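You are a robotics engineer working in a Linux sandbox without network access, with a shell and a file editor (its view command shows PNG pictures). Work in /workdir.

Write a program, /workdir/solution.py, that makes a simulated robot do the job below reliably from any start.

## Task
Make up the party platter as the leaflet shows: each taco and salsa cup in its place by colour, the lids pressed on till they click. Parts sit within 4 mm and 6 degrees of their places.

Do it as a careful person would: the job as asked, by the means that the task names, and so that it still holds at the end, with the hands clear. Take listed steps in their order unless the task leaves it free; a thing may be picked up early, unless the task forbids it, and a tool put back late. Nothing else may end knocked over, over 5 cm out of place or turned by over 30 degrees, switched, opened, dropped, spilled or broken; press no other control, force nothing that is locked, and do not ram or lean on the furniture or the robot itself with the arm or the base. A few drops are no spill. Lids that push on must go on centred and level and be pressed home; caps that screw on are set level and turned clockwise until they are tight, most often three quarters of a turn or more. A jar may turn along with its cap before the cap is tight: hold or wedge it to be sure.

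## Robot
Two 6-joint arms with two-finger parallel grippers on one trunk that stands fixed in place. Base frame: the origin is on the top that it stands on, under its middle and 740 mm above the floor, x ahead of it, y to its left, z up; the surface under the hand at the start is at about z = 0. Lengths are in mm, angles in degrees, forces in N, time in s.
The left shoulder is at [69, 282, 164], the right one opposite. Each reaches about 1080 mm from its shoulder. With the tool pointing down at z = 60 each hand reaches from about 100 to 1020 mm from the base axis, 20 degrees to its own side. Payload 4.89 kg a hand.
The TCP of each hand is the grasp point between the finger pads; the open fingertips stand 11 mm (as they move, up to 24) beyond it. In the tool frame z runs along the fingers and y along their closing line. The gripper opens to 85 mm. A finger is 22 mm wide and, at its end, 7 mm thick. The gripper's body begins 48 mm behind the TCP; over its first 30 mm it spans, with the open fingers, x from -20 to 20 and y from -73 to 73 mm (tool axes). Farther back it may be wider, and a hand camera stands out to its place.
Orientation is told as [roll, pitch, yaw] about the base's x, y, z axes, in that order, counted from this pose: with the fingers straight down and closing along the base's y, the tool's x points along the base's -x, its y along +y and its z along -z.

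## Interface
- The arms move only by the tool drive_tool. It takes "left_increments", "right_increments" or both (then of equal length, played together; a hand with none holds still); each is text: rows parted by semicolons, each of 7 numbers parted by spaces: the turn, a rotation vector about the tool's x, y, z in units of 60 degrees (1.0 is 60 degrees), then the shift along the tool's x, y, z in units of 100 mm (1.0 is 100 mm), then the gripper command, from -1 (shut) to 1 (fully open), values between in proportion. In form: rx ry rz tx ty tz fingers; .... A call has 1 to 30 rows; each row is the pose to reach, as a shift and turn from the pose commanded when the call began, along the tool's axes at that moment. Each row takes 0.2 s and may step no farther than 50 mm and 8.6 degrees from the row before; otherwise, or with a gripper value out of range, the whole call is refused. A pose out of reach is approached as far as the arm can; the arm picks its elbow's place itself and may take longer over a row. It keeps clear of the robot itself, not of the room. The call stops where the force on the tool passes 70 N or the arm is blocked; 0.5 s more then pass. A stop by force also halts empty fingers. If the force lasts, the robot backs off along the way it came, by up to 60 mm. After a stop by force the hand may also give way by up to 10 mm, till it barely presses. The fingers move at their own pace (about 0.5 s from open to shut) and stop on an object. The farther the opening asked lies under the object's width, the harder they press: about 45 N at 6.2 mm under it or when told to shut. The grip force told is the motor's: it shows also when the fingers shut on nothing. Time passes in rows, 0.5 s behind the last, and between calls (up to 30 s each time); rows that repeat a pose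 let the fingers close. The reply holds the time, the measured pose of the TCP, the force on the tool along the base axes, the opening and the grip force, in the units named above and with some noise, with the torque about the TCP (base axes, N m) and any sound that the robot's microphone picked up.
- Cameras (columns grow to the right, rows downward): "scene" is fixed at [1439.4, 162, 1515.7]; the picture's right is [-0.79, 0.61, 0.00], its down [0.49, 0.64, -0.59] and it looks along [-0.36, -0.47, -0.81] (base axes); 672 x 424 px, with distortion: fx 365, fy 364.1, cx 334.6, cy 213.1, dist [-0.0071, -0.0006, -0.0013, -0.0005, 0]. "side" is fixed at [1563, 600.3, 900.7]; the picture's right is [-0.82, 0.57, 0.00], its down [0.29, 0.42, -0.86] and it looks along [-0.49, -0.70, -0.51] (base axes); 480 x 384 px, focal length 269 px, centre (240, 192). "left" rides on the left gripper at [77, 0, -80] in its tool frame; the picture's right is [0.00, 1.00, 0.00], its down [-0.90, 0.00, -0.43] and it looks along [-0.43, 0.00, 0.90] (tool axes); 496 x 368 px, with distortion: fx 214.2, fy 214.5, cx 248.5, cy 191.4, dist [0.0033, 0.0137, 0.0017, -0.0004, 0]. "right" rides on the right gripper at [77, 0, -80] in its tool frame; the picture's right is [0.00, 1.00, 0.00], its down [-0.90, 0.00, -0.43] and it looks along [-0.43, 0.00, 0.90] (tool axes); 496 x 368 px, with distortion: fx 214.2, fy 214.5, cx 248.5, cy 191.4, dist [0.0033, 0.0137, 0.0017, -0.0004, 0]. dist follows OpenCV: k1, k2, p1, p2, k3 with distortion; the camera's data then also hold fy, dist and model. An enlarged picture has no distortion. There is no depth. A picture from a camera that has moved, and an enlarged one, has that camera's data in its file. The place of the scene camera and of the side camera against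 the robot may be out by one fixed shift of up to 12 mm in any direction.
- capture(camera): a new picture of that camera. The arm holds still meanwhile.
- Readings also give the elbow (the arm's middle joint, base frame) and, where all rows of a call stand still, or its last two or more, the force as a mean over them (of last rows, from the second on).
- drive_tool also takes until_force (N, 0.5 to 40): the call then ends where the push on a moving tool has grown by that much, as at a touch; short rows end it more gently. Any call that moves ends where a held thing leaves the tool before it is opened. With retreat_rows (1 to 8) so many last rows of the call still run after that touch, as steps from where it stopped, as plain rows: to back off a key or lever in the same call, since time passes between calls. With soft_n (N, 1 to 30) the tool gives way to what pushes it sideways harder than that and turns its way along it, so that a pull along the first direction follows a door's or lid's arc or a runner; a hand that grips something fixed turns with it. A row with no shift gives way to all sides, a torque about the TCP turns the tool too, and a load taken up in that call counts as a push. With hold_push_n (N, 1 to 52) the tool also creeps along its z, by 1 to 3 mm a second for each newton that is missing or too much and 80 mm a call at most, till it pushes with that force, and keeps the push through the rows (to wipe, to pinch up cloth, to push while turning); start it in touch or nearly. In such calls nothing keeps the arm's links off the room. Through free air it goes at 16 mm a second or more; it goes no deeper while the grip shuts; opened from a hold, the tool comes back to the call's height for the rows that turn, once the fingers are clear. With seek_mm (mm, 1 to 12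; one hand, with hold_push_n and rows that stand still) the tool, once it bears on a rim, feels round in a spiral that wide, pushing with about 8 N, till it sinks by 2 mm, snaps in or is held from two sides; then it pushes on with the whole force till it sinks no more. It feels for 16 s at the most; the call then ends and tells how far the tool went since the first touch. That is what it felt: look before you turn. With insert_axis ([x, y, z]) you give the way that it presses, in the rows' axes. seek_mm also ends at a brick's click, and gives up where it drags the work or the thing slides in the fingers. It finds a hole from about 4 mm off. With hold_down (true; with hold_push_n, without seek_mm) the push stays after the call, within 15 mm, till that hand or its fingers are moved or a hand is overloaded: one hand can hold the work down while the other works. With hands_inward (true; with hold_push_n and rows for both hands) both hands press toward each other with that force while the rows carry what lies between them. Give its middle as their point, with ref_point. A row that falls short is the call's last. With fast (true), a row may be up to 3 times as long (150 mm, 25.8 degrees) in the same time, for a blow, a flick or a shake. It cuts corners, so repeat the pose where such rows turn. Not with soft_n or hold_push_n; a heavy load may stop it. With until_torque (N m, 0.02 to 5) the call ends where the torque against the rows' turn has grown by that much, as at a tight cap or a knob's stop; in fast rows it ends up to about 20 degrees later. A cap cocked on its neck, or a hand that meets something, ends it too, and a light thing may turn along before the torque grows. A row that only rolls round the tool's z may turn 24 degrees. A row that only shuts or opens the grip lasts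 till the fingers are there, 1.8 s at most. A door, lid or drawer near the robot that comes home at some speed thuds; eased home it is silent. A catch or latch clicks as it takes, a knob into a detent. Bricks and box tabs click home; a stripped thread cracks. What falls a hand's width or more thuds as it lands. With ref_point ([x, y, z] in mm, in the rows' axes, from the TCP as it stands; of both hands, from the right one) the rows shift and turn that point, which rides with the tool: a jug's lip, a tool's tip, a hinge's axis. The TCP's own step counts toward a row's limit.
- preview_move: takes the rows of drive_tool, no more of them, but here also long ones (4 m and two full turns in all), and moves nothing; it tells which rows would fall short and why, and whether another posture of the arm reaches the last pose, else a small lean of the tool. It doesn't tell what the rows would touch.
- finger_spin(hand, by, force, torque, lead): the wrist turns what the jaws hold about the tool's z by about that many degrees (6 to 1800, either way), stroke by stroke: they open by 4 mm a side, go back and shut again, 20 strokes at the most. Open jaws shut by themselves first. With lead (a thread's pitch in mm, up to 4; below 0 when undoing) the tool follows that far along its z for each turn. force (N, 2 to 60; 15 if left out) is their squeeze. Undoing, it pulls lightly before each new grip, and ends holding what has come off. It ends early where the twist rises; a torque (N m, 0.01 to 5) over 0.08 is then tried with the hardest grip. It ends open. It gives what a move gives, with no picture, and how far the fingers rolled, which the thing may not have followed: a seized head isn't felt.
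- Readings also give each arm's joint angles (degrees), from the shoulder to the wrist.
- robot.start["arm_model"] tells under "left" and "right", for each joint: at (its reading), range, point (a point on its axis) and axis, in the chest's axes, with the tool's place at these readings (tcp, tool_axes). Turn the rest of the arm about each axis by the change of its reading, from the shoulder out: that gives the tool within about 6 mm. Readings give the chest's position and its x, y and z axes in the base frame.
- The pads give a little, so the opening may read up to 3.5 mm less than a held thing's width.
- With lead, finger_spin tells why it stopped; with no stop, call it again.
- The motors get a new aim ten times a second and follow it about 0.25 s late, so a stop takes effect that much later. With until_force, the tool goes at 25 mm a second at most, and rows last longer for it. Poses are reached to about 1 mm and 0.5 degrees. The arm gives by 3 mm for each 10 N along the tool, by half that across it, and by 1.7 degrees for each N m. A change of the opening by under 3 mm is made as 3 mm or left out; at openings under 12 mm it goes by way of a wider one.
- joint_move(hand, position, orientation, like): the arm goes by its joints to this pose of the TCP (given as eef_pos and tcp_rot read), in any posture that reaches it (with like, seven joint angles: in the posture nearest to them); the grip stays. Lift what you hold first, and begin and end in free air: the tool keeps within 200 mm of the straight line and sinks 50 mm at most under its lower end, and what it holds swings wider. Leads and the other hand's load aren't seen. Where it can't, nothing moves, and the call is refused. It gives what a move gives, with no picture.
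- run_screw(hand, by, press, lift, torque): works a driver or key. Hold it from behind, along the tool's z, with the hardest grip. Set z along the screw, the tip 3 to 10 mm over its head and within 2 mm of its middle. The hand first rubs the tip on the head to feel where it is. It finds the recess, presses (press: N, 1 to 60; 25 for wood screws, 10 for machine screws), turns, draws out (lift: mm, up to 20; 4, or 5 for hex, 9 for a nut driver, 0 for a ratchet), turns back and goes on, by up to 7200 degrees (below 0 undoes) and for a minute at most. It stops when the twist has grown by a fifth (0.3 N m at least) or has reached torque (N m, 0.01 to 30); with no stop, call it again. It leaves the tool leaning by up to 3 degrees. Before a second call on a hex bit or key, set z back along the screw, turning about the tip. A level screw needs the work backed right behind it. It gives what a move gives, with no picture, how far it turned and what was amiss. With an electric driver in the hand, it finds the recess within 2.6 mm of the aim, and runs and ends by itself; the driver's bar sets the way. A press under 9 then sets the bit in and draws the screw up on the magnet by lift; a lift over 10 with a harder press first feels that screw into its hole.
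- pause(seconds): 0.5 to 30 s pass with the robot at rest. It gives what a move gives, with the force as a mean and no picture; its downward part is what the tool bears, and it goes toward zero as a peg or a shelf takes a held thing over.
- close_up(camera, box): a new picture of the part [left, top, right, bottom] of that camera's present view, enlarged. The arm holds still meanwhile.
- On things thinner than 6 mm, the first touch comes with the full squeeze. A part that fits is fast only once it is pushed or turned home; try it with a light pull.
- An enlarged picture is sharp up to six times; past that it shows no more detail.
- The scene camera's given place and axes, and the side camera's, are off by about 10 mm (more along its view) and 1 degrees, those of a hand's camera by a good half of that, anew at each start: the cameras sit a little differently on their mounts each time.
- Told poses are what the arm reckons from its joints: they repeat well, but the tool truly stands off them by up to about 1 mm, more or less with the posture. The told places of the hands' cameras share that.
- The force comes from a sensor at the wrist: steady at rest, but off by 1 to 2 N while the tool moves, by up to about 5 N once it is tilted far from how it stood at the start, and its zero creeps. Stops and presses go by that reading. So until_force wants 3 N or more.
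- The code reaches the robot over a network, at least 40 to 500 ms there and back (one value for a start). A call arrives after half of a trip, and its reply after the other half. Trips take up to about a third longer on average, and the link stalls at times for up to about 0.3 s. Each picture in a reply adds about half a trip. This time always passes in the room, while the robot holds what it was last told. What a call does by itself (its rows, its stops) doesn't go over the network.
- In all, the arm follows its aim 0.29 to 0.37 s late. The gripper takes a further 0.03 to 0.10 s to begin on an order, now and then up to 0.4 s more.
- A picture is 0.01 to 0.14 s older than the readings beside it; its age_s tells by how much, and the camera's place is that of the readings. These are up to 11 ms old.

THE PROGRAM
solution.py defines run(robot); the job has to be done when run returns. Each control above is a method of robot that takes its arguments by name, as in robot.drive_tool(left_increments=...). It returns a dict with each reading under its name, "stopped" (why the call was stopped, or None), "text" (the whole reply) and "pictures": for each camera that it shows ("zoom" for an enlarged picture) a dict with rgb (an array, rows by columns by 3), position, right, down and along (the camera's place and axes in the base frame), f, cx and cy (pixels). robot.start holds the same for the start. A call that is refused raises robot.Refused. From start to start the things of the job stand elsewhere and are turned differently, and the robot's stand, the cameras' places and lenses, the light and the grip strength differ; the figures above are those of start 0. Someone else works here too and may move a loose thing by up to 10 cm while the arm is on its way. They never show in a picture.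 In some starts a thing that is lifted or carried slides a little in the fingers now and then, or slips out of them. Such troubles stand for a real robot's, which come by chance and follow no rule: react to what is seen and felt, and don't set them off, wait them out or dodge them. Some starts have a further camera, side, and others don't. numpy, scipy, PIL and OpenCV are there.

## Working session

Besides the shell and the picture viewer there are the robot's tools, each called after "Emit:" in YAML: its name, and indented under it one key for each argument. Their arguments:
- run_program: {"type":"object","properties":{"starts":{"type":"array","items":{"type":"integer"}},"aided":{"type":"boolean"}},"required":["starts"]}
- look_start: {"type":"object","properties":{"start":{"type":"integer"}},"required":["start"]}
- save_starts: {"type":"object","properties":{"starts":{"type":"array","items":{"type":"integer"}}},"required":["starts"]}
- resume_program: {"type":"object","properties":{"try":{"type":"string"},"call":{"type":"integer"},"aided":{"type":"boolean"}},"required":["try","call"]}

Start 0 reads:
t: 0.0
left_eef_pos: [597.0, 321.4, 303.7]
left_tcp_rot: [0.0, 0.0, 0.0]
left_ft_force: [0.0, 0.0, 0.0]
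left_moment: [0.0, 0.0, 0.0]
left_grip_width: 85.2
left_gripper_force: 0.0
left_joint angles: [-3.8, 5.3, 0.0, 90.7, 96.1, 90.0, -3.8]
left_elbow: [100.2, 416.0, 587.1]
right_eef_pos: [542.5, -143.4, 319.6]
right_tcp_rot: [0.0, 0.0, 0.0]
right_ft_force: [0.0, 0.0, 0.0]
right_moment: [0.0, 0.0, 0.0]
right_grip_width: 85.2
right_gripper_force: 0.1
right_joint angles: [15.9, 6.5, 0.0, 87.0, 93.6, 90.0, 15.9]
right_elbow: [104.9, -400.2, 586.1]
chest position: [0.0, 0.1, 164.0]
chest axes: [[1.0, 0.0, 0.0], [0.0, 1.0, 0.0], [0.0, 0.0, 1.0]]
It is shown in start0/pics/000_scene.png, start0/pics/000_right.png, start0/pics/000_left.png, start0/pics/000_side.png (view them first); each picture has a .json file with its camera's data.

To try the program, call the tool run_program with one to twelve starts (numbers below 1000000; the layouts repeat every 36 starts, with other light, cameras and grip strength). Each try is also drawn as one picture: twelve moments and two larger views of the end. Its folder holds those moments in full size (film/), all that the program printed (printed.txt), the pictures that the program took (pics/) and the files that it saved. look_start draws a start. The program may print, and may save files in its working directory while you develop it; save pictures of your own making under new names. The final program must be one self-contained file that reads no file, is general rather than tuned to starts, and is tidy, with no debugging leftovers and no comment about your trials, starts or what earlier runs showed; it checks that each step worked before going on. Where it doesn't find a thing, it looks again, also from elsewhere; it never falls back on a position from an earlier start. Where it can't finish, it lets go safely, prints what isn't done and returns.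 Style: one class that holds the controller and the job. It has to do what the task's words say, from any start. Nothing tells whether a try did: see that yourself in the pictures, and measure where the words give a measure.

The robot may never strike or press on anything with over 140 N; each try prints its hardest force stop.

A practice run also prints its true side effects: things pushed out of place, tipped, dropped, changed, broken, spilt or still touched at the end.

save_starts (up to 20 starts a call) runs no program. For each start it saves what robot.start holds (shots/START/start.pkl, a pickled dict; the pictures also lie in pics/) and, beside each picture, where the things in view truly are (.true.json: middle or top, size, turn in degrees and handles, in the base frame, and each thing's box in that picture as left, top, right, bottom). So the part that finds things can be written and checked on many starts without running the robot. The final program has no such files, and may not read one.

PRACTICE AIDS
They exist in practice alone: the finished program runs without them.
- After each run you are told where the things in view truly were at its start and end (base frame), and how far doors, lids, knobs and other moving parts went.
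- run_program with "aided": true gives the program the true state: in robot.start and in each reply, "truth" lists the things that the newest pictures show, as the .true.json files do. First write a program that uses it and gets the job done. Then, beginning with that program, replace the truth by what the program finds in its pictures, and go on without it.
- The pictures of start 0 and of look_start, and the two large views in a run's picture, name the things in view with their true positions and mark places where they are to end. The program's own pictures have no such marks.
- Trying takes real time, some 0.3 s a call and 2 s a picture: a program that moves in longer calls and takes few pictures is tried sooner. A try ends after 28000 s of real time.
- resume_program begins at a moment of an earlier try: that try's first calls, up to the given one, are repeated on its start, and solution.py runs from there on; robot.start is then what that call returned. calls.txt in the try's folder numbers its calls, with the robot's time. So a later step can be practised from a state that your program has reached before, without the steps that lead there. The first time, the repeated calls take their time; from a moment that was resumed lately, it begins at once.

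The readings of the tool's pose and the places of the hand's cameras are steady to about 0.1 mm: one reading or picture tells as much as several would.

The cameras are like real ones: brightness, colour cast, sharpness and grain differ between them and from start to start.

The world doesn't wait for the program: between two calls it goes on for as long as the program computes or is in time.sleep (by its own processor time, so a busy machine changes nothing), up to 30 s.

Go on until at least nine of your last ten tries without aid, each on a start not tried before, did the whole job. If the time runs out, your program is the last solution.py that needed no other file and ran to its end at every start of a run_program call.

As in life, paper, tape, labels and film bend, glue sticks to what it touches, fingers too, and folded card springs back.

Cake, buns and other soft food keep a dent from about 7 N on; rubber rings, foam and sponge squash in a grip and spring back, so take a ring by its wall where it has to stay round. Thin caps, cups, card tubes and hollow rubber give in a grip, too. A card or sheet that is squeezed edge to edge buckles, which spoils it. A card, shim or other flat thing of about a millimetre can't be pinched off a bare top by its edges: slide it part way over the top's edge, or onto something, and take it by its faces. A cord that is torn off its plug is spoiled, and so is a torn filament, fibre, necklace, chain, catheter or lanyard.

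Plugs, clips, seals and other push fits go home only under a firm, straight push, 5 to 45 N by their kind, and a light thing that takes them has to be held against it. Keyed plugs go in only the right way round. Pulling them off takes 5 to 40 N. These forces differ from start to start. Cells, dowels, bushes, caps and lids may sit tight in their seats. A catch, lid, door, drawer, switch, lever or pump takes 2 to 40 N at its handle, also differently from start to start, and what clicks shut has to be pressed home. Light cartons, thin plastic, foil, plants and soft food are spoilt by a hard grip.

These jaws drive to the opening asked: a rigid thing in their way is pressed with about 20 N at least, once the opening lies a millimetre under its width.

```bash
cd /workdir; ls -laR . | head -60; cat start0/pics/*.json | head -150; nproc; free -g; python3 -c "import cv2, scipy, numpy; print(cv2.__version__, scipy.__version__, numpy.__version__)"
```

```text
.:
total 16
drwxr-xr-x  4 agent agent 4096 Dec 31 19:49 .
drwxr-xr-x 22 root  root  4096 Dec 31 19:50 ..
drwxr-xr-x  2 agent agent 4096 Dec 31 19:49 pics
drwxr-xr-x  3 agent agent 4096 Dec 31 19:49 start0

./pics:
total 8
drwxr-xr-x 2 agent agent 4096 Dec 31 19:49 .
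drwxr-xr-x 4 agent agent 4096 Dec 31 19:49 ..

./start0:
total 12
drwxr-xr-x 3 agent agent 4096 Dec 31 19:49 .
drwxr-xr-x 4 agent agent 4096 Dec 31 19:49 ..
drwxr-xr-x 2 agent agent 4096 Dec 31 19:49 pics

./start0/pics:
total 1560
drwxr-xr-x 2 agent agent   4096 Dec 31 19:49 .
drwxr-xr-x 3 agent agent   4096 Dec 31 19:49 ..
-rw-r--r-- 1 agent agent    268 Jan  1  1970 000_left.json
-rw-r--r-- 1 agent agent 316148 Jan  1  1970 000_left.png
-rw-r--r-- 1 agent agent    271 Jan  1  1970 000_right.json
-rw-r--r-- 1 agent agent 296818 Jan  1  1970 000_right.png
-rw-r--r-- 1 agent agent    276 Jan  1  1970 000_scene.json
-rw-r--r-- 1 agent agent 544306 Jan  1  1970 000_scene.png
-rw-r--r-- 1 agent agent    196 Jan  1  1970 000_side.json
-rw-r--r-- 1 agent agent 407767 Jan  1  1970 000_side.png
{"position": [520.0, 321.3, 385.1], "right": [0.0001, 1.0, 0.0], "down": [0.9021, -0.0001, 0.4315], "along": [0.4315, -0.0001, -0.9021], "f": 214.2, "cx": 248.5, "cy": 191.4, "fy": 214.5, "dist": [0.0033, 0.0137, 0.0017, -0.0004, 0], "model": "radial", "age_s": 0.091}{"position": [464.9, -143.8, 398.8], "right": [0.0001, 1.0, 0.0003], "down": [0.9023, -0.0003, 0.4312], "along": [0.4312, 0.0002, -0.9023], "f": 214.2, "cx": 248.5, "cy": 191.4, "fy": 214.5, "dist": [0.0033, 0.0137, 0.0017, -0.0004, 0], "model": "radial", "age_s": 0.084}{"position": [1439.4, 162.0, 1515.7], "right": [-0.7918, 0.6108, 0.0], "down": [0.4941, 0.6406, -0.5878], "along": [-0.359, -0.4654, -0.809], "f": 365.0, "cx": 334.6, "cy": 213.1, "fy": 364.1, "dist": [-0.0071, -0.0006, -0.0013, -0.0005, 0], "model": "radial", "age_s": 0.087}{"position": [1563.0, 600.3, 900.7], "right": [-0.8184, 0.5746, 0.0], "down": [0.2945, 0.4194, -0.8587], "along": [-0.4935, -0.7028, -0.5124], "f": 268.8, "cx": 240.0, "cy": 192.0, "age_s":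 0.077}2
               total        used        free      shared  buff/cache   available
Mem:               3           0           3           0           0           3
Swap:              0           0           0
4.12.0 1.16.1 2.3.5
```

View /workdir/start0/pics/000_scene.png

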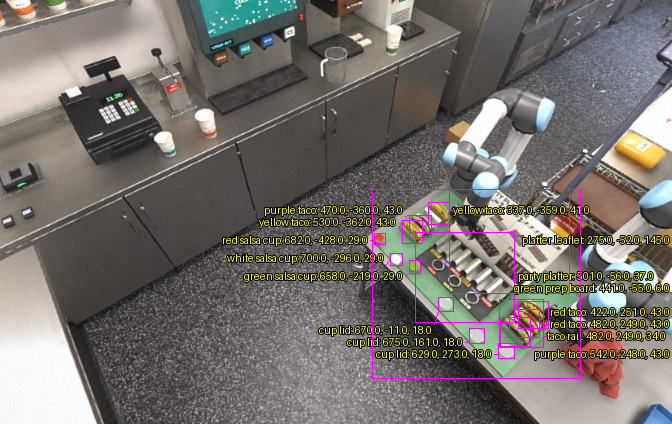

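View /workdir/start0/pics/000_right.png

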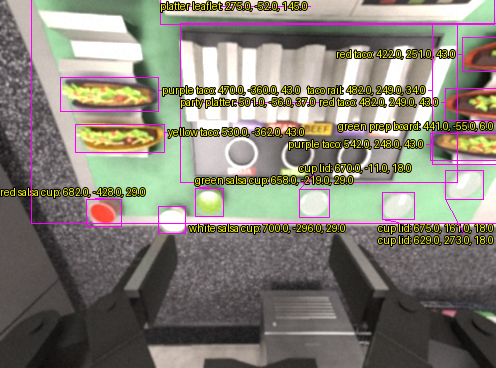

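View /workdir/start0/pics/000_left.png

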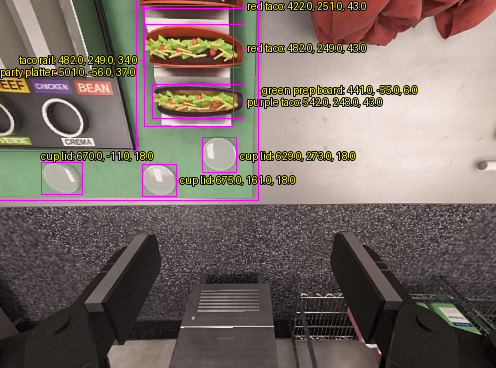

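View /workdir/start0/pics/000_side.png

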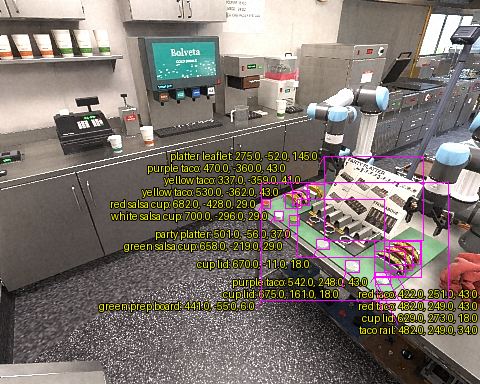

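Emit:
save_starts:
  starts: [0,1,2,3,4,5,6,7,8,9,10,11,12,13,14,15,16,17,18,19]

```text
shots/0: start.pkl, pics/000_scene.true.json, pics/000_right.true.json, pics/000_left.true.json, pics/000_side.true.json
shots/1: start.pkl, pics/000_scene.true.json, pics/000_right.true.json, pics/000_left.true.json, pics/000_side.true.json
shots/2: start.pkl, pics/000_scene.true.json, pics/000_right.true.json, pics/000_left.true.json, pics/000_side.true.json
shots/3: start.pkl, pics/000_scene.true.json, pics/000_right.true.json, pics/000_left.true.json, pics/000_side.true.json
shots/4: start.pkl, pics/000_scene.true.json, pics/000_right.true.json, pics/000_left.true.json, pics/000_side.true.json
shots/5: start.pkl, pics/000_scene.true.json, pics/000_right.true.json, pics/000_left.true.json, pics/000_side.true.json
shots/6: start.pkl, pics/000_scene.true.json, pics/000_right.true.json, pics/000_left.true.json, pics/000_side.true.json
shots/7: start.pkl, pics/000_scene.true.json, pics/000_right.true.json, pics/000_left.true.json, pics/000_side.true.json
shots/8: start.pkl, pics/000_scene.true.json, pics/000_right.true.json, pics/000_left.true.json, pics/000_side.true.json
shots/9: start.pkl, pics/000_scene.true.json, pics/000_right.true.json, pics/000_left.true.json, pics/000_side.true.json
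shots/10: start.pkl, pics/000_scene.true.json, pics/000_right.true.json, pics/000_left.true.json, pics/000_side.true.json
shots/11: start.pkl, pics/000_scene.true.json, pics/000_right.true.json, pics/000_left.true.json, pics/000_side.true.json
shots/12: start.pkl, pics/000_scene.true.json, pics/000_right.true.json, pics/000_left.true.json, pics/000_side.true.json
shots/13: start.pkl, pics/000_scene.true.json, pics/000_right.true.json, pics/000_left.true.json, pics/000_side.true.json
shots/14: start.pkl, pics/000_scene.true.json, pics/000_right.true.json, pics/000_left.true.json, pics/000_side.true.json
shots/15: start.pkl, pics/000_scene.true.json, pics/000_right.true.json, pics/000_left.true.json, pics/000_side.true.json
shots/16: start.pkl, pics/000_scene.true.json, pics/000_right.true.json, pics/000_left.true.json, pics/000_side.true.json
shots/17: start.pkl, pics/000_scene.true.json, pics/000_right.true.json, pics/000_left.true.json, pics/000_side.true.json
shots/18: start.pkl, pics/000_scene.true.json, pics/000_right.true.json, pics/000_left.true.json, pics/000_side.true.json
shots/19: start.pkl, pics/000_scene.true.json, pics/000_right.true.json, pics/000_left.true.json, pics/000_side.true.json
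```

Emit:
look_start:
  start: 1

```text
t: 0.0
left_eef_pos: [493.7, 266.6, 363.5]
left_tcp_rot: [0.0, 0.0, 0.0]
left_ft_force: [0.0, 0.0, 0.0]
left_moment: [0.0, 0.0, 0.0]
left_grip_width: 85.1
left_gripper_force: 0.0
left_joint angles: [2.6, -7.0, 0.0, 94.1, 87.1, 90.0, 2.5]
left_elbow: [8.1, 415.1, 585.9]
right_eef_pos: [546.1, -128.6, 315.4]
right_tcp_rot: [0.0, 0.0, 0.0]
right_ft_force: [0.0, 0.0, 0.0]
right_moment: [0.0, 0.0, 0.0]
right_grip_width: 85.1
right_gripper_force: 0.0
right_joint angles: [17.2, 8.1, 0.0, 85.9, 93.9, 90.0, 17.2]
right_elbow: [115.0, -395.8, 585.0]
chest position: [0.1, 0.1, 164.0]
chest axes: [[1.0, 0.0, 0.0], [0.0, 1.0, 0.0], [0.0, 0.0, 1.0]]
pictures: runs/002_start1/pics/000_scene.png, runs/002_start1/pics/000_right.png, runs/002_start1/pics/000_left.png, runs/002_start1/pics/000_side.png
```

Emit:
save_starts:
  starts: [20,21,22,23,24,25]

```text
shots/20: start.pkl, pics/000_scene.true.json, pics/000_right.true.json, pics/000_left.true.json, pics/000_side.true.json
shots/21: start.pkl, pics/000_scene.true.json, pics/000_right.true.json, pics/000_left.true.json, pics/000_side.true.json
shots/22: start.pkl, pics/000_scene.true.json, pics/000_right.true.json, pics/000_left.true.json, pics/000_side.true.json
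shots/23: start.pkl, pics/000_scene.true.json, pics/000_right.true.json, pics/000_left.true.json, pics/000_side.true.json
shots/24: start.pkl, pics/000_scene.true.json, pics/000_right.true.json, pics/000_left.true.json, pics/000_side.true.json
shots/25: start.pkl, pics/000_scene.true.json, pics/000_right.true.json, pics/000_left.true.json, pics/000_side.true.json
```

```bash
cd /workdir; ls shots/0 shots/0/pics; cat shots/0/pics/000_scene.true.json; python3 -c "
import pickle
d=pickle.load(open('shots/0/start.pkl','rb'))
for k,v in d.items():
    if k=='pictures':
        for c,p in v.items(): print(c,{a:(b if a!='rgb' else b.shape) for a,b in p.items()})
    else: print(k,repr(v))
"
```

```text
shots/0:
pics
start.pkl

shots/0/pics:
000_left.json
000_left.png
000_left.true.json
000_right.json
000_right.png
000_right.true.json
000_scene.json
000_scene.png
000_scene.true.json
000_side.json
000_side.png
000_side.true.json
{"time_s": 0.0, "things": [{"name": "party platter", "centre": [501.0, -56.0, 37.0], "size": [380.0, 230.0, 50.0], "yaw": 89.0, "tilt": 0, "foot_top_z": [12.0, 62.0], "box": [415, 232, 514, 322]}, {"name": "yellow taco", "centre": [337.0, -359.0, 41.0], "size": [40.0, 130.0, 57.0], "yaw": 176.0, "tilt": 0, "foot_top_z": [12.0, 69.0], "box": [428, 202, 449, 224]}, {"name": "purple taco", "centre": [542.0, 248.0, 43.0], "size": [40.0, 130.0, 57.0], "yaw": 179.0, "tilt": 0, "foot_top_z": [14.0, 71.0], "box": [500, 317, 530, 346]}, {"name": "red taco", "centre": [422.0, 251.0, 43.0], "size": [40.0, 130.0, 57.0], "yaw": 179.0, "tilt": 0, "foot_top_z": [14.0, 71.0], "box": [518, 301, 548, 328]}, {"name": "yellow taco", "centre": [530.0, -362.0, 43.0], "size": [40.0, 130.0, 57.0], "yaw": 179.0, "tilt": 0, "foot_top_z": [14.0, 71.0], "box": [402, 220, 422, 243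]}, {"name": "purple taco", "centre": [470.0, -360.0, 43.0], "size": [40.0, 130.0, 57.0], "yaw": 179.0, "tilt": 0, "foot_top_z": [14.0, 71.0], "box": [409, 215, 431, 237]}, {"name": "red taco", "centre": [482.0, 249.0, 43.0], "size": [40.0, 130.0, 57.0], "yaw": 179.0, "tilt": 0, "foot_top_z": [14.0, 71.0], "box": [509, 309, 539, 337]}, {"name": "red salsa cup", "centre": [682.0, -428.0, 29.0], "size": [52.0, 52.0, 33.0], "yaw": 86.0, "tilt": 0, "foot_top_z": [12.0, 45.0], "box": [374, 233, 385, 244]}, {"name": "green salsa cup", "centre": [658.0, -219.0, 29.0], "size": [52.0, 52.0, 33.0], "yaw": 89.0, "tilt": 0, "foot_top_z": [12.0, 45.0], "box": [409, 260, 420, 273]}, {"name": "white salsa cup", "centre": [700.0, -296.0, 29.0], "size": [52.0, 52.0, 33.0], "yaw": 38.0, "tilt": 0, "foot_top_z": [12.0, 45.0], "box": [390, 253, 402, 265]}, {"name": "cup lid", "centre": [670.0, -11.0, 18.0], "size": [58.0, 58.0, 12.0], "yaw": -107.0, "tilt": 0, "foot_top_z": [12.0, 24.0], "box": [438, 297, 453, 311]}, {"name": "cup lid", "centre": [675.0, 161.0, 18.0], "size": [58.0, 58.0, 12.0], "yaw": 34.0, "tilt": 0, "foot_top_z": [12.0, 24.0], "box": [469, 328, 484, 343]}, {"name": "cup lid", "centre": [629.0, 273.0, 18.0], "size": [58.0, 58.0, 12.0], "yaw": -75.0, "tilt": 0, "foot_top_z": [12.0, 24.0], "box": [498, 343, 514, 358]}, {"name": "taco rail", "centre": [482.0, 249.0, 34.0], "size": [184.0, 100.0, 43.0], "yaw": 179.0, "tilt": 0, "foot_top_z": [12.0, 55.0], "box": [499, 299, 543, 347]}, {"name": "green prep board", "centre": [441.0, -55.0, 6.0], "size": [780.0, 540.0, 12.0], "yaw": 89.0, "tilt": 0, "foot_top_z": [0.0, 12.0], "box": [372, 189, 580, 378]}, {"name": "platter leaflet", "centre": [275.0, -52.0, 145.0], "size": [420.0, 193.0, 265.0], "yaw": 89.0, "tilt": 0, "foot_top_z":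 [12.0, 277.0], "box": [449, 189, 569, 293]}]}stopped None
text 't: 0.0\nleft_eef_pos: [597.0, 321.4, 303.7]\nleft_tcp_rot: [0.0, 0.0, 0.0]\nleft_ft_force: [0.0, 0.0, 0.0]\nleft_moment: [0.0, 0.0, 0.0]\nleft_grip_width: 85.2\nleft_gripper_force: 0.0\nleft_joint angles: [-3.8, 5.3, 0.0, 90.7, 96.1, 90.0, -3.8]\nleft_elbow: [100.2, 416.0, 587.1]\nright_eef_pos: [542.5, -143.4, 319.6]\nright_tcp_rot: [0.0, 0.0, 0.0]\nright_ft_force: [0.0, 0.0, 0.0]\nright_moment: [0.0, 0.0, 0.0]\nright_grip_width: 85.2\nright_gripper_force: 0.1\nright_joint angles: [15.9, 6.5, 0.0, 87.0, 93.6, 90.0, 15.9]\nright_elbow: [104.9, -400.2, 586.1]\nchest position: [0.0, 0.1, 164.0]\nchest axes: [[1.0, 0.0, 0.0], [0.0, 1.0, 0.0], [0.0, 0.0, 1.0]]'
t 0.0
left_eef_pos [597.0, 321.4, 303.7]
left_tcp_rot [0.0, 0.0, 0.0]
left_ft_force [0.0, 0.0, 0.0]
left_moment [0.0, 0.0, 0.0]
left_grip_width 85.2
left_gripper_force 0.0
left_joint angles [-3.8, 5.3, 0.0, 90.7, 96.1, 90.0, -3.8]
left_elbow [100.2, 416.0, 587.1]
right_eef_pos [542.5, -143.4, 319.6]
right_tcp_rot [0.0, 0.0, 0.0]
right_ft_force [0.0, 0.0, 0.0]
right_moment [0.0, 0.0, 0.0]
right_grip_width 85.2
right_gripper_force 0.1
right_joint angles [15.9, 6.5, 0.0, 87.0, 93.6, 90.0, 15.9]
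right_elbow [104.9, -400.2, 586.1]
chest position [0.0, 0.1, 164.0]
chest axes [[1.0, 0.0, 0.0], [0.0, 1.0, 0.0], [0.0, 0.0, 1.0]]
scene {'position': array([1439.4,  162. , 1515.7]), 'right': array([-0.7918,  0.6108,  0.    ]), 'down': array([ 0.4941,  0.6406, -0.5878]), 'along': array([-0.359 , -0.4654, -0.809 ]), 'f': 365.0, 'cx': 334.6, 'cy': 213.1, 'fy': 364.1, 'dist': array([-0.0071, -0.0006, -0.0013, -0.0005,  0.    ]), 'model': 'radial', 'age_s': 0.087, 'rgb': (424, 672, 3)}
right {'position': array([ 464.9, -143.8,  398.8]), 'right': array([1.e-04, 1.e+00, 3.e-04]), 'down': array([ 9.023e-01, -3.000e-04,  4.312e-01]), 'along': array([ 4.312e-01,  2.000e-04, -9.023e-01]), 'f': 214.2, 'cx': 248.5, 'cy': 191.4, 'fy': 214.5, 'dist': array([ 0.0033,  0.0137,  0.0017, -0.0004,  0.    ]), 'model': 'radial', 'age_s': 0.084, 'rgb': (368, 496, 3)}
left {'position': array([520. , 321.3, 385.1]), 'right': array([1.e-04, 1.e+00, 0.e+00]), 'down': array([ 9.021e-01, -1.000e-04,  4.315e-01]), 'along': array([ 4.315e-01, -1.000e-04, -9.021e-01]), 'f': 214.2, 'cx': 248.5, 'cy': 191.4, 'fy': 214.5, 'dist': array([ 0.0033,  0.0137,  0.0017, -0.0004,  0.    ]), 'model': 'radial', 'age_s': 0.091, 'rgb': (368, 496, 3)}
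side {'position': array([1563. ,  600.3,  900.7]), 'right': array([-0.8184,  0.5746,  0.    ]), 'down': array([ 0.2945,  0.4194, -0.8587]), 'along': array([-0.4935, -0.7028, -0.5124]), 'f': 268.8, 'cx': 240.0, 'cy': 192.0, 'age_s': 0.077, 'rgb': (384, 480, 3)}
arm_model {'left': {'at': [-3.82, 5.29, 0.0, 90.75, 96.06, 89.98, -3.82], 'range': [[-170.0, 170.0], [-95.0, 112.0], [0.0, 0.0], [2.0, 164.0], [-66.0, 273.0], [-170.0, 170.0], [-175.0, 175.0]], 'point': [[60.0, 420.0, 0.0], [69.2, 282.3, 0.0], [69.2, 282.3, 0.0], [99.6, 415.6, 423.2], [488.5, 441.6, 382.0], [497.0, 314.9, 382.0], [596.8, 321.5, 282.0]], 'axis': [[0.0, 0.0, -1.0], [-0.0666, 0.9978, 0.0], [0.0, 0.0, 0.0], [-0.0666, 0.9978, 0.0], [0.0666, -0.9978, 0.0], [0.9978, 0.0666, 0.0004], [-0.0004, 0.0003, 1.0]], 'slides': [False, False, False, False, False, False, False], 'tcp': [596.9, 321.5, 140.0], 'tool_axes': [[-1.0, 0.0, -0.0004], [0.0, 1.0, -0.0003], [0.0004, -0.0003, -1.0]]}, 'right': {'at': [15.86, 6.55, 0.0, 87.04, 93.58, 90.0, 15.86], 'range': [[-170.0, 170.0], [-95.0, 112.0], [0.0, 0.0], [2.0, 164.0], [-66.0, 273.0], [-170.0, 170.0], [-175.0, 175.0]], 'point': [[60.0, -420.0, 0.0], [22.3, -287.3, 0.0], [22.3, -287.3, 0.0], [104.7, -400.0, 422.3], [481.0, -293.1, 397.8], [446.3, -170.9, 397.8], [542.5, -143.6, 297.7]], 'axis': [[0.0, 0.0, 1.0], [-0.2734, 0.9619, 0.0], [0.0, 0.0, 0.0], [-0.2734, 0.9619, 0.0], [0.2734, -0.9619, 0.0], [-0.9619, -0.2734, 0.0], [0.0, 0.0, -1.0]], 'slides': [False, False, False, False, False, False, False], 'tcp': [542.5, -143.6, 155.7], 'tool_axes': [[-1.0, -0.0001, 0.0], [-0.0001, 1.0, 0.0], [0.0, 0.0, -1.0]]}}
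```

```bash
cd /workdir; cat > dump.py <<'E'
import json,glob,sys,pickle
for s in map(int,sys.argv[1:]):
    th={}
    for f in glob.glob(f'shots/{s}/pics/*.true.json'):
        for t in json.load(open(f))['things']:
            th[(t['name'],tuple(t['centre']))]=t
    d=pickle.load(open(f'shots/{s}/start.pkl','rb'))
    print('== ',s,list(d['pictures']),d['left_eef_pos'],d['right_eef_pos'],d['chest position'], d['pictures']['scene']['position'], d['pictures']['left']['f'])
    for k in sorted(th):
        t=th[k]; print('  ',t['name'],[int(v) for v in t['centre']],[int(v) for v in t['size']],t['yaw'],t['tilt'],t['foot_top_z'], {a:b for a,b in t.items() if a not in('name','centre','size','yaw','tilt','foot_top_z','box')} or '')
E
python3 dump.py 1 2 3 4 5 6
cat > mont.py <<'E'
import sys,cv2,numpy as np
def mont(files,out,cols=3,scale=1.0):
    ims=[cv2.imread(f) if isinstance(f,str) else f for f in files]
    h=max(i.shape[0] for i in ims); w=max(i.shape[1] for i in ims)
    rows=(len(ims)+cols-1)//cols
    M=np.zeros((h*rows,w*cols,3),np.uint8)
    for k,i in enumerate(ims):
        M[(k//cols)*h:(k//cols)*h+i.shape[0],(k%cols)*w:(k%cols)*w+i.shape[1]]=i
    if scale!=1: M=cv2.resize(M,None,fx=scale,fy=scale,interpolation=cv2.INTER_AREA if scale<1 else cv2.INTER_CUBIC)
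    cv2.imwrite(out,M)
if __name__=='__main__':
    mont(sys.argv[4:],sys.argv[1],int(sys.argv[2]),float(sys.argv[3]))
E
mkdir -p v; python3 mont.py v/a.png 3 0.8 shots/{1,2,3,4,5,6,7,8,9}/pics/000_scene.png
```

```text
==  1 ['scene', 'right', 'left', 'side'] [493.7, 266.6, 363.5] [546.1, -128.6, 315.4] [0.1, 0.1, 164.0] [1200.5  593.4 1152.6] 214.2
   cup lid [667, 185, 18] [58, 58, 12] 88.0 0 [12.0, 24.0] 
   cup lid [667, 302, 18] [58, 58, 12] 149.0 0 [12.0, 24.0] 
   cup lid [677, 33, 18] [58, 58, 12] 144.0 0 [12.0, 24.0] 
   green prep board [438, -51, 6] [780, 540, 12] 88.0 0 [0.0, 12.0] 
   green salsa cup [664, -123, 29] [52, 52, 33] 58.0 0 [12.0, 45.0] 
   party platter [498, -53, 37] [380, 230, 50] 88.0 0 [12.0, 62.0] 
   platter leaflet [271, -45, 145] [420, 193, 265] 88.0 0 [12.0, 277.0] 
   purple taco [461, -357, 43] [40, 130, 57] 178.0 0 [14.0, 71.0] 
   purple taco [544, 250, 43] [40, 130, 57] 178.0 0 [14.0, 71.0] 
   red salsa cup [597, -375, 29] [52, 52, 33] -16.0 0 [12.0, 45.0] 
   red taco [424, 255, 43] [40, 130, 57] 178.0 0 [14.0, 71.0] 
   red taco [484, 252, 43] [40, 130, 57] 178.0 0 [14.0, 71.0] 
   taco rail [484, 252, 34] [184, 100, 43] 178.0 0 [12.0, 55.0] 
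   white salsa cup [662, -237, 29] [52, 52, 33] 26.0 0 [12.0, 45.0] 
   yellow taco [401, -355, 43] [40, 130, 57] 178.0 0 [14.0, 71.0] 
   yellow taco [521, -359, 43] [40, 130, 57] 178.0 0 [14.0, 71.0] 
==  2 ['scene', 'right', 'left', 'side'] [579.7, 308.4, 290.0] [543.1, -141.1, 309.6] [0.1, 0.2, 163.9] [1615.2   72.2 1477.9] 214.2
   cup lid [651, 294, 18] [58, 58, 12] -128.0 0 [12.0, 24.0] 
   cup lid [661, 180, 18] [58, 58, 12] 87.0 0 [12.0, 24.0] 
   cup lid [685, 21, 18] [58, 58, 12] 111.0 0 [12.0, 24.0] 
   green prep board [427, -52, 6] [780, 540, 12] 87.0 0 [0.0, 12.0] 
   green salsa cup [638, -224, 29] [52, 52, 33] 87.0 0 [12.0, 45.0] 
   party platter [487, -55, 37] [380, 230, 50] 87.0 0 [12.0, 62.0] 
   platter leaflet [261, -42, 145] [420, 193, 265] 87.0 0 [12.0, 277.0] 
   purple taco [445, -358, 43] [40, 130, 57] 177.0 0 [14.0, 71.0] 
   purple taco [540, 247, 43] [40, 130, 57] 177.0 0 [14.0, 71.0] 
   red salsa cup [589, -397, 29] [52, 52, 33] 41.0 0 [12.0, 45.0] 
   red taco [420, 254, 43] [40, 130, 57] 177.0 0 [14.0, 71.0] 
   red taco [480, 251, 43] [40, 130, 57] 177.0 0 [14.0, 71.0] 
   taco rail [480, 251, 34] [184, 100, 43] 177.0 0 [12.0, 55.0] 
   white salsa cup [633, -309, 29] [52, 52, 33] 87.0 0 [12.0, 45.0] 
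   yellow taco [287, -365, 41] [40, 130, 57] -7.0 0 [12.0, 69.0] 
   yellow taco [505, -362, 43] [40, 130, 57] 177.0 0 [14.0, 71.0] 
==  3 ['scene', 'right', 'left', 'side'] [638.4, 399.6, 265.6] [546.7, -127.2, 288.0] [-0.0, -0.1, 164.0] [1686.5  -41.7 1525.6] 214.2
   cup lid [668, 32, 18] [58, 58, 12] -172.0 0 [12.0, 24.0] 
   cup lid [672, 313, 18] [58, 58, 12] 108.0 0 [12.0, 24.0] 
   cup lid [680, 144, 18] [58, 58, 12] 34.0 0 [12.0, 24.0] 
   green prep board [440, -70, 6] [780, 540, 12] 90.0 0 [0.0, 12.0] 
   green salsa cup [657, -192, 29] [52, 52, 33] 177.0 0 [12.0, 45.0] 
   party platter [500, -70, 37] [380, 230, 50] 90.0 0 [12.0, 62.0] 
   platter leaflet [273, -70, 145] [420, 193, 265] 90.0 0 [12.0, 277.0] 
   purple taco [475, -375, 43] [40, 130, 57] 180.0 0 [14.0, 71.0] 
   purple taco [535, 235, 43] [40, 130, 57] 180.0 0 [14.0, 71.0] 
   red salsa cup [613, -396, 29] [52, 52, 33] 77.0 0 [12.0, 45.0] 
   red taco [415, 235, 43] [40, 130, 57] 180.0 0 [14.0, 71.0] 
   red taco [475, 235, 43] [40, 130, 57] 180.0 0 [14.0, 71.0] 
   taco rail [475, 235, 34] [184, 100, 43] 180.0 0 [12.0, 55.0] 
   white salsa cup [703, -331, 29] [52, 52, 33] 180.0 0 [12.0, 45.0] 
   yellow taco [344, -364, 41] [40, 130, 57] -13.0 0 [12.0, 69.0] 
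   yellow taco [535, -375, 43] [40, 130, 57] 180.0 0 [14.0, 71.0] 
==  4 ['scene', 'right', 'left', 'side'] [562.8, 270.9, 272.9] [550.8, -104.6, 321.9] [0.0, -0.1, 164.1] [1488.3  161.8 1504.6] 214.2
   cup lid [642, 283, 18] [58, 58, 12] 60.0 0 [12.0, 24.0] 
   cup lid [660, 197, 18] [58, 58, 12] 88.0 0 [12.0, 24.0] 
   cup lid [671, 43, 18] [58, 58, 12] 42.0 0 [12.0, 24.0] 
   green prep board [433, -41, 6] [780, 540, 12] 88.0 0 [0.0, 12.0] 
   green salsa cup [657, -143, 29] [52, 52, 33] 15.0 0 [12.0, 45.0] 
   party platter [492, -43, 37] [380, 230, 50] 88.0 0 [12.0, 62.0] 
   platter leaflet [266, -35, 145] [420, 193, 265] 88.0 0 [12.0, 277.0] 
   purple taco [458, -347, 43] [40, 130, 57] 178.0 0 [14.0, 71.0] 
   purple taco [537, 261, 43] [40, 130, 57] 178.0 0 [14.0, 71.0] 
   red salsa cup [595, -405, 29] [52, 52, 33] -154.0 0 [12.0, 45.0] 
   red taco [417, 265, 43] [40, 130, 57] 178.0 0 [14.0, 71.0] 
   red taco [477, 263, 43] [40, 130, 57] 178.0 0 [14.0, 71.0] 
   taco rail [477, 263, 34] [184, 100, 43] 178.0 0 [12.0, 55.0] 
   white salsa cup [680, -298, 29] [52, 52, 33] 163.0 0 [12.0, 45.0] 
   yellow taco [357, -412, 41] [40, 130, 57] 92.0 0 [12.0, 69.0] 
   yellow taco [518, -348, 43] [40, 130, 57] 178.0 0 [14.0, 71.0] 
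==  5 ['scene', 'right', 'left', 'side'] [597.2, 344.7, 269.4] [546.6, -123.6, 255.9] [-0.0, 0.1, 163.9] [2059.2  515.  1442.4] 214.2
   cup lid [572, 420, 6] [58, 58, 12] 178.0 0 [0.0, 12.0] 
   cup lid [664, 79, 18] [58, 58, 12] 90.0 0 [12.0, 24.0] 
   cup lid [689, 164, 18] [58, 58, 12] 157.0 0 [12.0, 24.0] 
   green prep board [443, -79, 6] [780, 540, 12] 90.0 0 [0.0, 12.0] 
   green salsa cup [710, -168, 29] [52, 52, 33] -128.0 0 [12.0, 45.0] 
   party platter [503, -80, 37] [380, 230, 50] 90.0 0 [12.0, 62.0] 
   platter leaflet [276, -78, 145] [420, 193, 265] 90.0 0 [12.0, 277.0] 
   purple taco [476, -384, 43] [40, 130, 57] 180.0 0 [14.0, 71.0] 
   purple taco [540, 225, 43] [40, 130, 57] 180.0 0 [14.0, 71.0] 
   red salsa cup [665, -425, 29] [52, 52, 33] 172.0 0 [12.0, 45.0] 
   red taco [420, 226, 43] [40, 130, 57] 180.0 0 [14.0, 71.0] 
   red taco [480, 226, 43] [40, 130, 57] 180.0 0 [14.0, 71.0] 
   taco rail [480, 226, 34] [184, 100, 43] 180.0 0 [12.0, 55.0] 
   white salsa cup [698, -311, 29] [52, 52, 33] -95.0 0 [12.0, 45.0] 
   yellow taco [416, -384, 43] [40, 130, 57] 180.0 0 [14.0, 71.0] 
   yellow taco [536, -385, 43] [40, 130, 57] 180.0 0 [14.0, 71.0] 
==  6 ['scene', 'right', 'left', 'side'] [512.2, 229.0, 312.9] [523.8, -200.2, 333.7] [-0.0, 0.1, 164.0] [1901.4   50.6 1369.1] 214.2
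   cup lid [665, 146, 18] [58, 58, 12] 89.0 0 [12.0, 24.0] 
   cup lid [668, 32, 18] [58, 58, 12] -168.0 0 [12.0, 24.0] 
   cup lid [698, 250, 18] [58, 58, 12] 135.0 0 [12.0, 24.0] 
   green prep board [439, -94, 6] [780, 540, 12] 89.0 0 [0.0, 12.0] 
   green salsa cup [698, -255, 29] [52, 52, 33] 56.0 0 [12.0, 45.0] 
   party platter [499, -95, 37] [380, 230, 50] 89.0 0 [12.0, 62.0] 
   platter leaflet [273, -90, 145] [420, 193, 265] 89.0 0 [12.0, 277.0] 
   purple taco [467, -400, 43] [40, 130, 57] 179.0 0 [14.0, 71.0] 
   purple taco [573, 328, 36] [40, 130, 57] 146.0 8 [-1.0, 73.0] 
   red salsa cup [617, -474, 29] [52, 52, 33] 23.0 0 [12.0, 45.0] 
   red taco [422, 212, 43] [40, 130, 57] 179.0 0 [14.0, 71.0] 
   red taco [481, 210, 43] [40, 130, 57] 179.0 0 [14.0, 71.0] 
   taco rail [481, 210, 34] [184, 100, 43] 179.0 0 [12.0, 55.0] 
   white salsa cup [654, -344, 29] [52, 52, 33] 89.0 0 [12.0, 45.0] 
   yellow taco [407, -398, 43] [40, 130, 57] 179.0 0 [14.0, 71.0] 
   yellow taco [527, -401, 43] [40, 130, 57] 179.0 0 [14.0, 71.0] 
```

View /workdir/v/a.png

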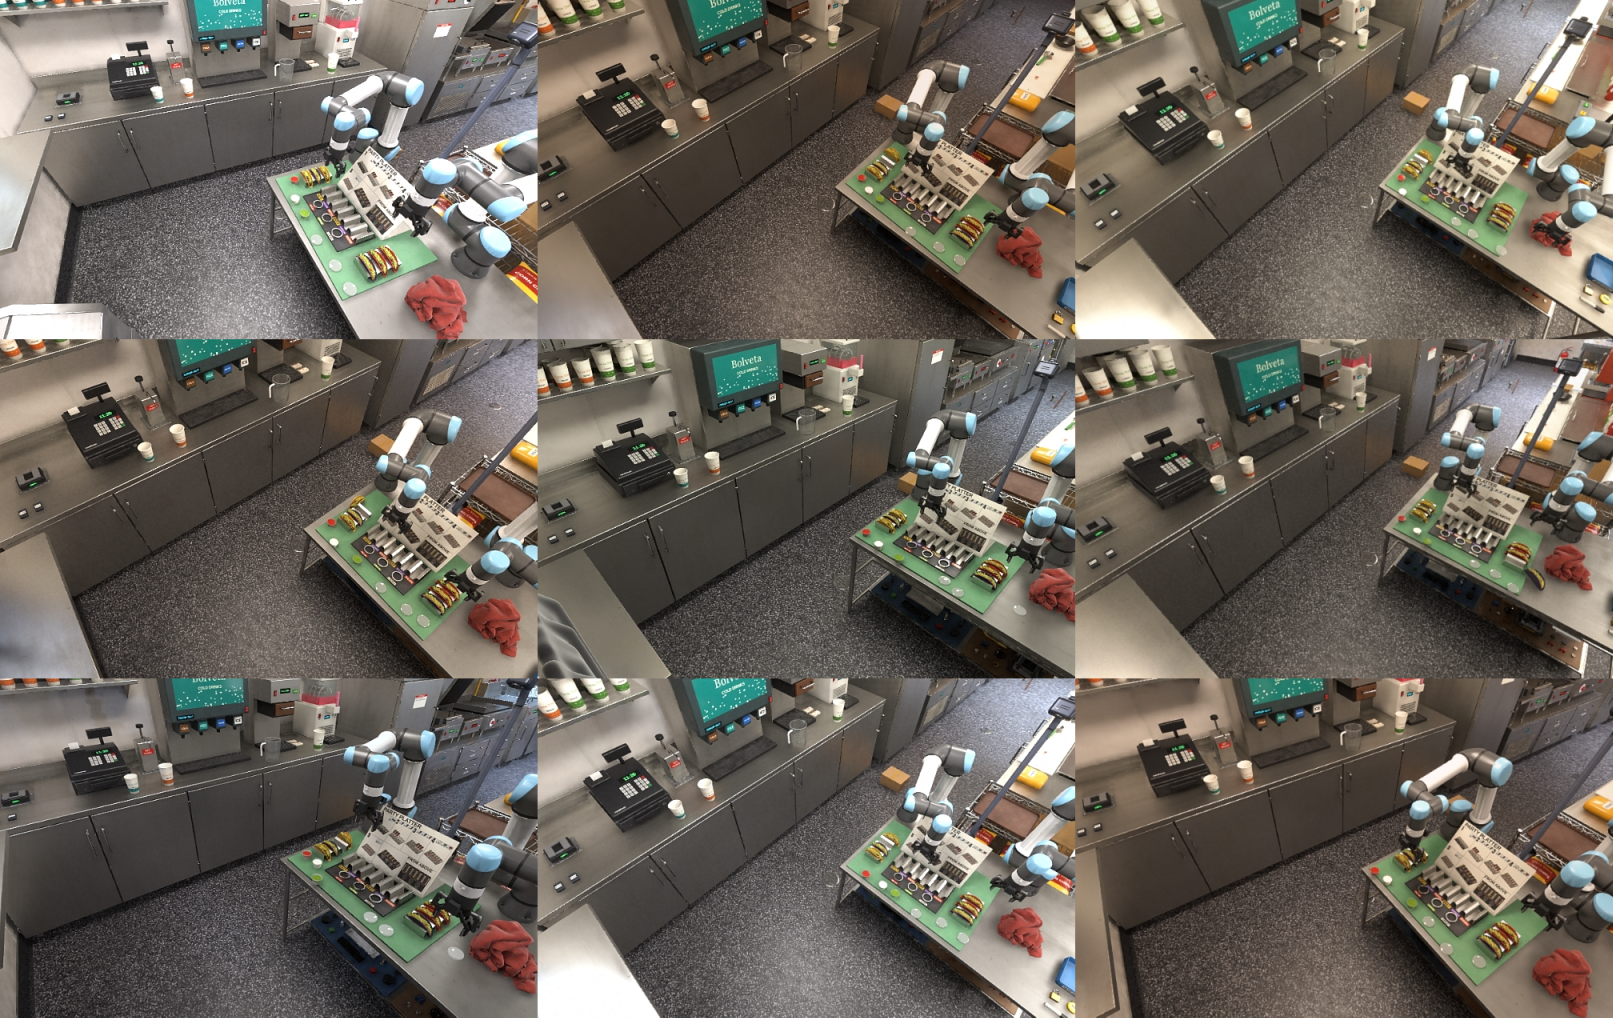

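```bash
cd /workdir; cat > dump2.py <<'E'
import json,glob,sys,pickle,numpy as np
for s in map(int,sys.argv[1:]):
    th={}
    for f in glob.glob(f'shots/{s}/pics/*.true.json'):
        for t in json.load(open(f))['things']:
            th[(t['name'],tuple(t['centre']))]=t
    d=pickle.load(open(f'shots/{s}/start.pkl','rb'))
    P=[t for t in th.values() if t['name']=='party platter'][0]
    a=np.radians(P['yaw']-90); R=np.array([[np.cos(a),np.sin(a)],[-np.sin(a),np.cos(a)]])
    print('== ',s,'platter',P['centre'],P['yaw'],d['left_eef_pos'],d['right_eef_pos'],'side' in d['pictures'])
    o=[]
    for k in sorted(th):
        t=th[k]
        if t is P: continue
        q=R@(np.array(t['centre'][:2])-P['centre'][:2])
        n=t['name'].replace('salsa ','').replace('green prep ','').replace('platter ','').replace('cup lid','lid')
        o.append(f"{n}({q[0]:.0f},{q[1]:.0f},{t['centre'][2]:.0f}"+(f" y{(t['yaw']-P['yaw']+90+90)%180-90:.0f}" if 'taco' in n else '')+(f" T{t['tilt']}" if t['tilt'] else '')+")")
    print('   ',' '.join(o))
E
python3 dump2.py $(seq 0 25)
```

```text
==  0 platter [501.0, -56.0, 37.0] 89.0 [597.0, 321.4, 303.7] [542.5, -143.4, 319.6] True
    lid(122,331,18) lid(168,48,18) lid(170,220,18) board(-60,-0,6) green cup(160,-160,29) leaflet(-226,0,145) purple taco(-26,-304,43 y0) purple taco(36,305,43 y0) red cup(187,-369,29) red taco(-84,306,43 y0) red taco(-24,305,43 y0) taco rail(-24,305,34 y0) white cup(203,-236,29) yellow taco(-159,-306,41 y-3) yellow taco(34,-305,43 y0)
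==  1 platter [498.0, -53.0, 37.0] 88.0 [493.7, 266.6, 363.5] [546.1, -128.6, 315.4] True
    lid(161,244,18) lid(157,361,18) lid(176,92,18) board(-60,-0,6) green cup(168,-64,29) leaflet(-227,0,145) purple taco(-26,-305,43 y0) purple taco(35,304,43 y0) red cup(110,-318,29) red taco(-85,305,43 y0) red taco(-25,304,43 y0) taco rail(-25,304,34 y0) white cup(170,-178,29) yellow taco(-86,-305,43 y0) yellow taco(34,-305,43 y0)
==  2 platter [487.0, -55.0, 37.0] 87.0 [579.7, 308.4, 290.0] [543.1, -141.1, 309.6] True
    lid(146,357,18) lid(161,244,18) lid(194,86,18) board(-60,-0,6) green cup(160,-161,29) leaflet(-226,1,145) purple taco(-26,-305,43 y0) purple taco(37,304,43 y0) red cup(120,-336,29) red taco(-83,305,43 y0) red taco(-23,305,43 y0) taco rail(-23,305,34 y0) white cup(159,-246,29) yellow taco(-184,-320,41 y-4) yellow taco(34,-306,43 y0)
==  3 platter [500.0, -70.0, 37.0] 90.0 [638.4, 399.6, 265.6] [546.7, -127.2, 288.0] True
    lid(168,102,18) lid(172,383,18) lid(180,214,18) board(-60,0,6) green cup(157,-122,29) leaflet(-227,0,145) purple taco(-25,-305,43 y0) purple taco(35,305,43 y0) red cup(113,-326,29) red taco(-85,305,43 y0) red taco(-25,305,43 y0) taco rail(-25,305,34 y0) white cup(203,-261,29) yellow taco(-156,-294,41 y-13) yellow taco(35,-305,43 y0)
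==  4 platter [492.0, -43.0, 37.0] 88.0 [562.8, 270.9, 272.9] [550.8, -104.6, 321.9] True
    lid(139,331,18) lid(160,246,18) lid(176,92,18) board(-59,-0,6) green cup(168,-94,29) leaflet(-226,0,145) purple taco(-23,-305,43 y0) purple taco(34,305,43 y0) red cup(116,-358,29) red taco(-86,305,43 y0) red taco(-26,305,43 y0) taco rail(-26,305,34 y0) white cup(197,-248,29) yellow taco(-122,-373,41 y-86) yellow taco(37,-304,43 y0)
==  5 platter [503.0, -80.0, 37.0] 90.0 [597.2, 344.7, 269.4] [546.6, -123.6, 255.9] True
    lid(69,500,6) lid(161,159,18) lid(186,244,18) board(-60,1,6) green cup(207,-88,29) leaflet(-227,2,145) purple taco(-27,-304,43 y0) purple taco(37,305,43 y0) red cup(162,-345,29) red taco(-83,306,43 y0) red taco(-23,306,43 y0) taco rail(-23,306,34 y0) white cup(195,-231,29) yellow taco(-87,-304,43 y0) yellow taco(33,-305,43 y0)
==  6 platter [499.0, -95.0, 37.0] 89.0 [512.2, 229.0, 312.9] [523.8, -200.2, 333.7] True
    lid(162,244,18) lid(167,130,18) lid(193,348,18) board(-60,-0,6) green cup(202,-157,29) leaflet(-226,1,145) purple taco(-27,-306,43 y0) purple taco(67,424,36 y-33 T8) red cup(125,-377,29) red taco(-82,306,43 y0) red taco(-23,305,43 y0) taco rail(-23,305,34 y0) white cup(159,-246,29) yellow taco(-87,-305,43 y0) yellow taco(33,-305,43 y0)
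==  7 platter [500.0, -70.0, 37.0] 90.0 [671.0, 372.7, 258.6] [546.9, -124.7, 343.6] True
    lid(12,467,6) lid(160,160,18) lid(160,245,18) board(-60,0,6) green cup(205,-149,29) leaflet(-227,0,145) purple taco(-25,-305,43 y0) purple taco(35,305,43 y0) red cup(119,-334,29) red taco(-85,305,43 y0) red taco(-25,305,43 y0) taco rail(-25,305,34 y0) white cup(120,-245,29) yellow taco(-159,-325,41 y-16) yellow taco(35,-305,43 y0)
==  8 platter [500.0, -70.0, 37.0] 90.0 [487.4, 279.8, 311.5] [549.2, -112.7, 295.2] True
    lid(135,366,18) lid(137,238,18) lid(189,105,18) board(-60,0,6) green cup(175,-51,29) leaflet(-227,0,145) purple taco(-25,-305,43 y0) purple taco(35,305,43 y0) red cup(189,-254,29) red taco(-85,305,43 y0) red taco(-25,305,43 y0) taco rail(-25,305,34 y0) white cup(179,-135,29) yellow taco(-143,-298,41 y5) yellow taco(35,-305,43 y0)
==  9 platter [497.0, -69.0, 37.0] 90.0 [516.8, 292.5, 347.1] [645.2, -253.7, 280.9] TrueTraceback (most recent call last):
  File "/workdir/dump2.py", line 17, in <module>
    o.append(f"{n}({q[0]:.0f},{q[1]:.0f},{t['centre'][2]:.0f}"+(f" y{(t['yaw']-P['yaw']+90+90)%180-90:.0f}" if 'taco' in n else '')+(f" T{t['tilt']}" if t['tilt'] else '')+")")
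                                                                                                                                                         ~^^^^^^^^
KeyError: 'tilt'
```

```bash
cd /workdir; cat > solution.py <<'E'
import numpy as np
def run(robot):
    print([m for m in dir(robot) if not m.startswith('_')])
    r=robot.close_up(camera='scene',box=[440,180,580,300])
    print(r['text'], r.keys(), {k:{a:b for a,b in v.items() if a!='rgb'} for k,v in r['pictures'].items()})
    r=robot.close_up(camera='side',box=[310,150,440,250])
    r=robot.close_up(camera='side',box=[290,190,400,280])
    r=robot.close_up(camera='scene',box=[405,230,520,325])
    r=robot.close_up(camera='right',box=[170,10,470,200])
    r=robot.close_up(camera='right',box=[40,40,200,160])
    r=robot.close_up(camera='right',box=[80,170,240,260])
    r=robot.close_up(camera='left',box=[130,0,260,130])
    r=robot.close_up(camera='left',box=[130,120,250,210])
    r=robot.close_up(camera='left',box=[0,60,140,170])
    r=robot.capture(camera='right')
    print(r['text'], r.keys())
    r=robot.drive_tool(right_increments='0 0 0 0 0 -0.2 1')
    print(r['text'], r.keys(), list(r['pictures']))
    print(robot.preview_move(right_increments='0 0 0 0 0 1 1'))
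E
```

```text
(no output)
```

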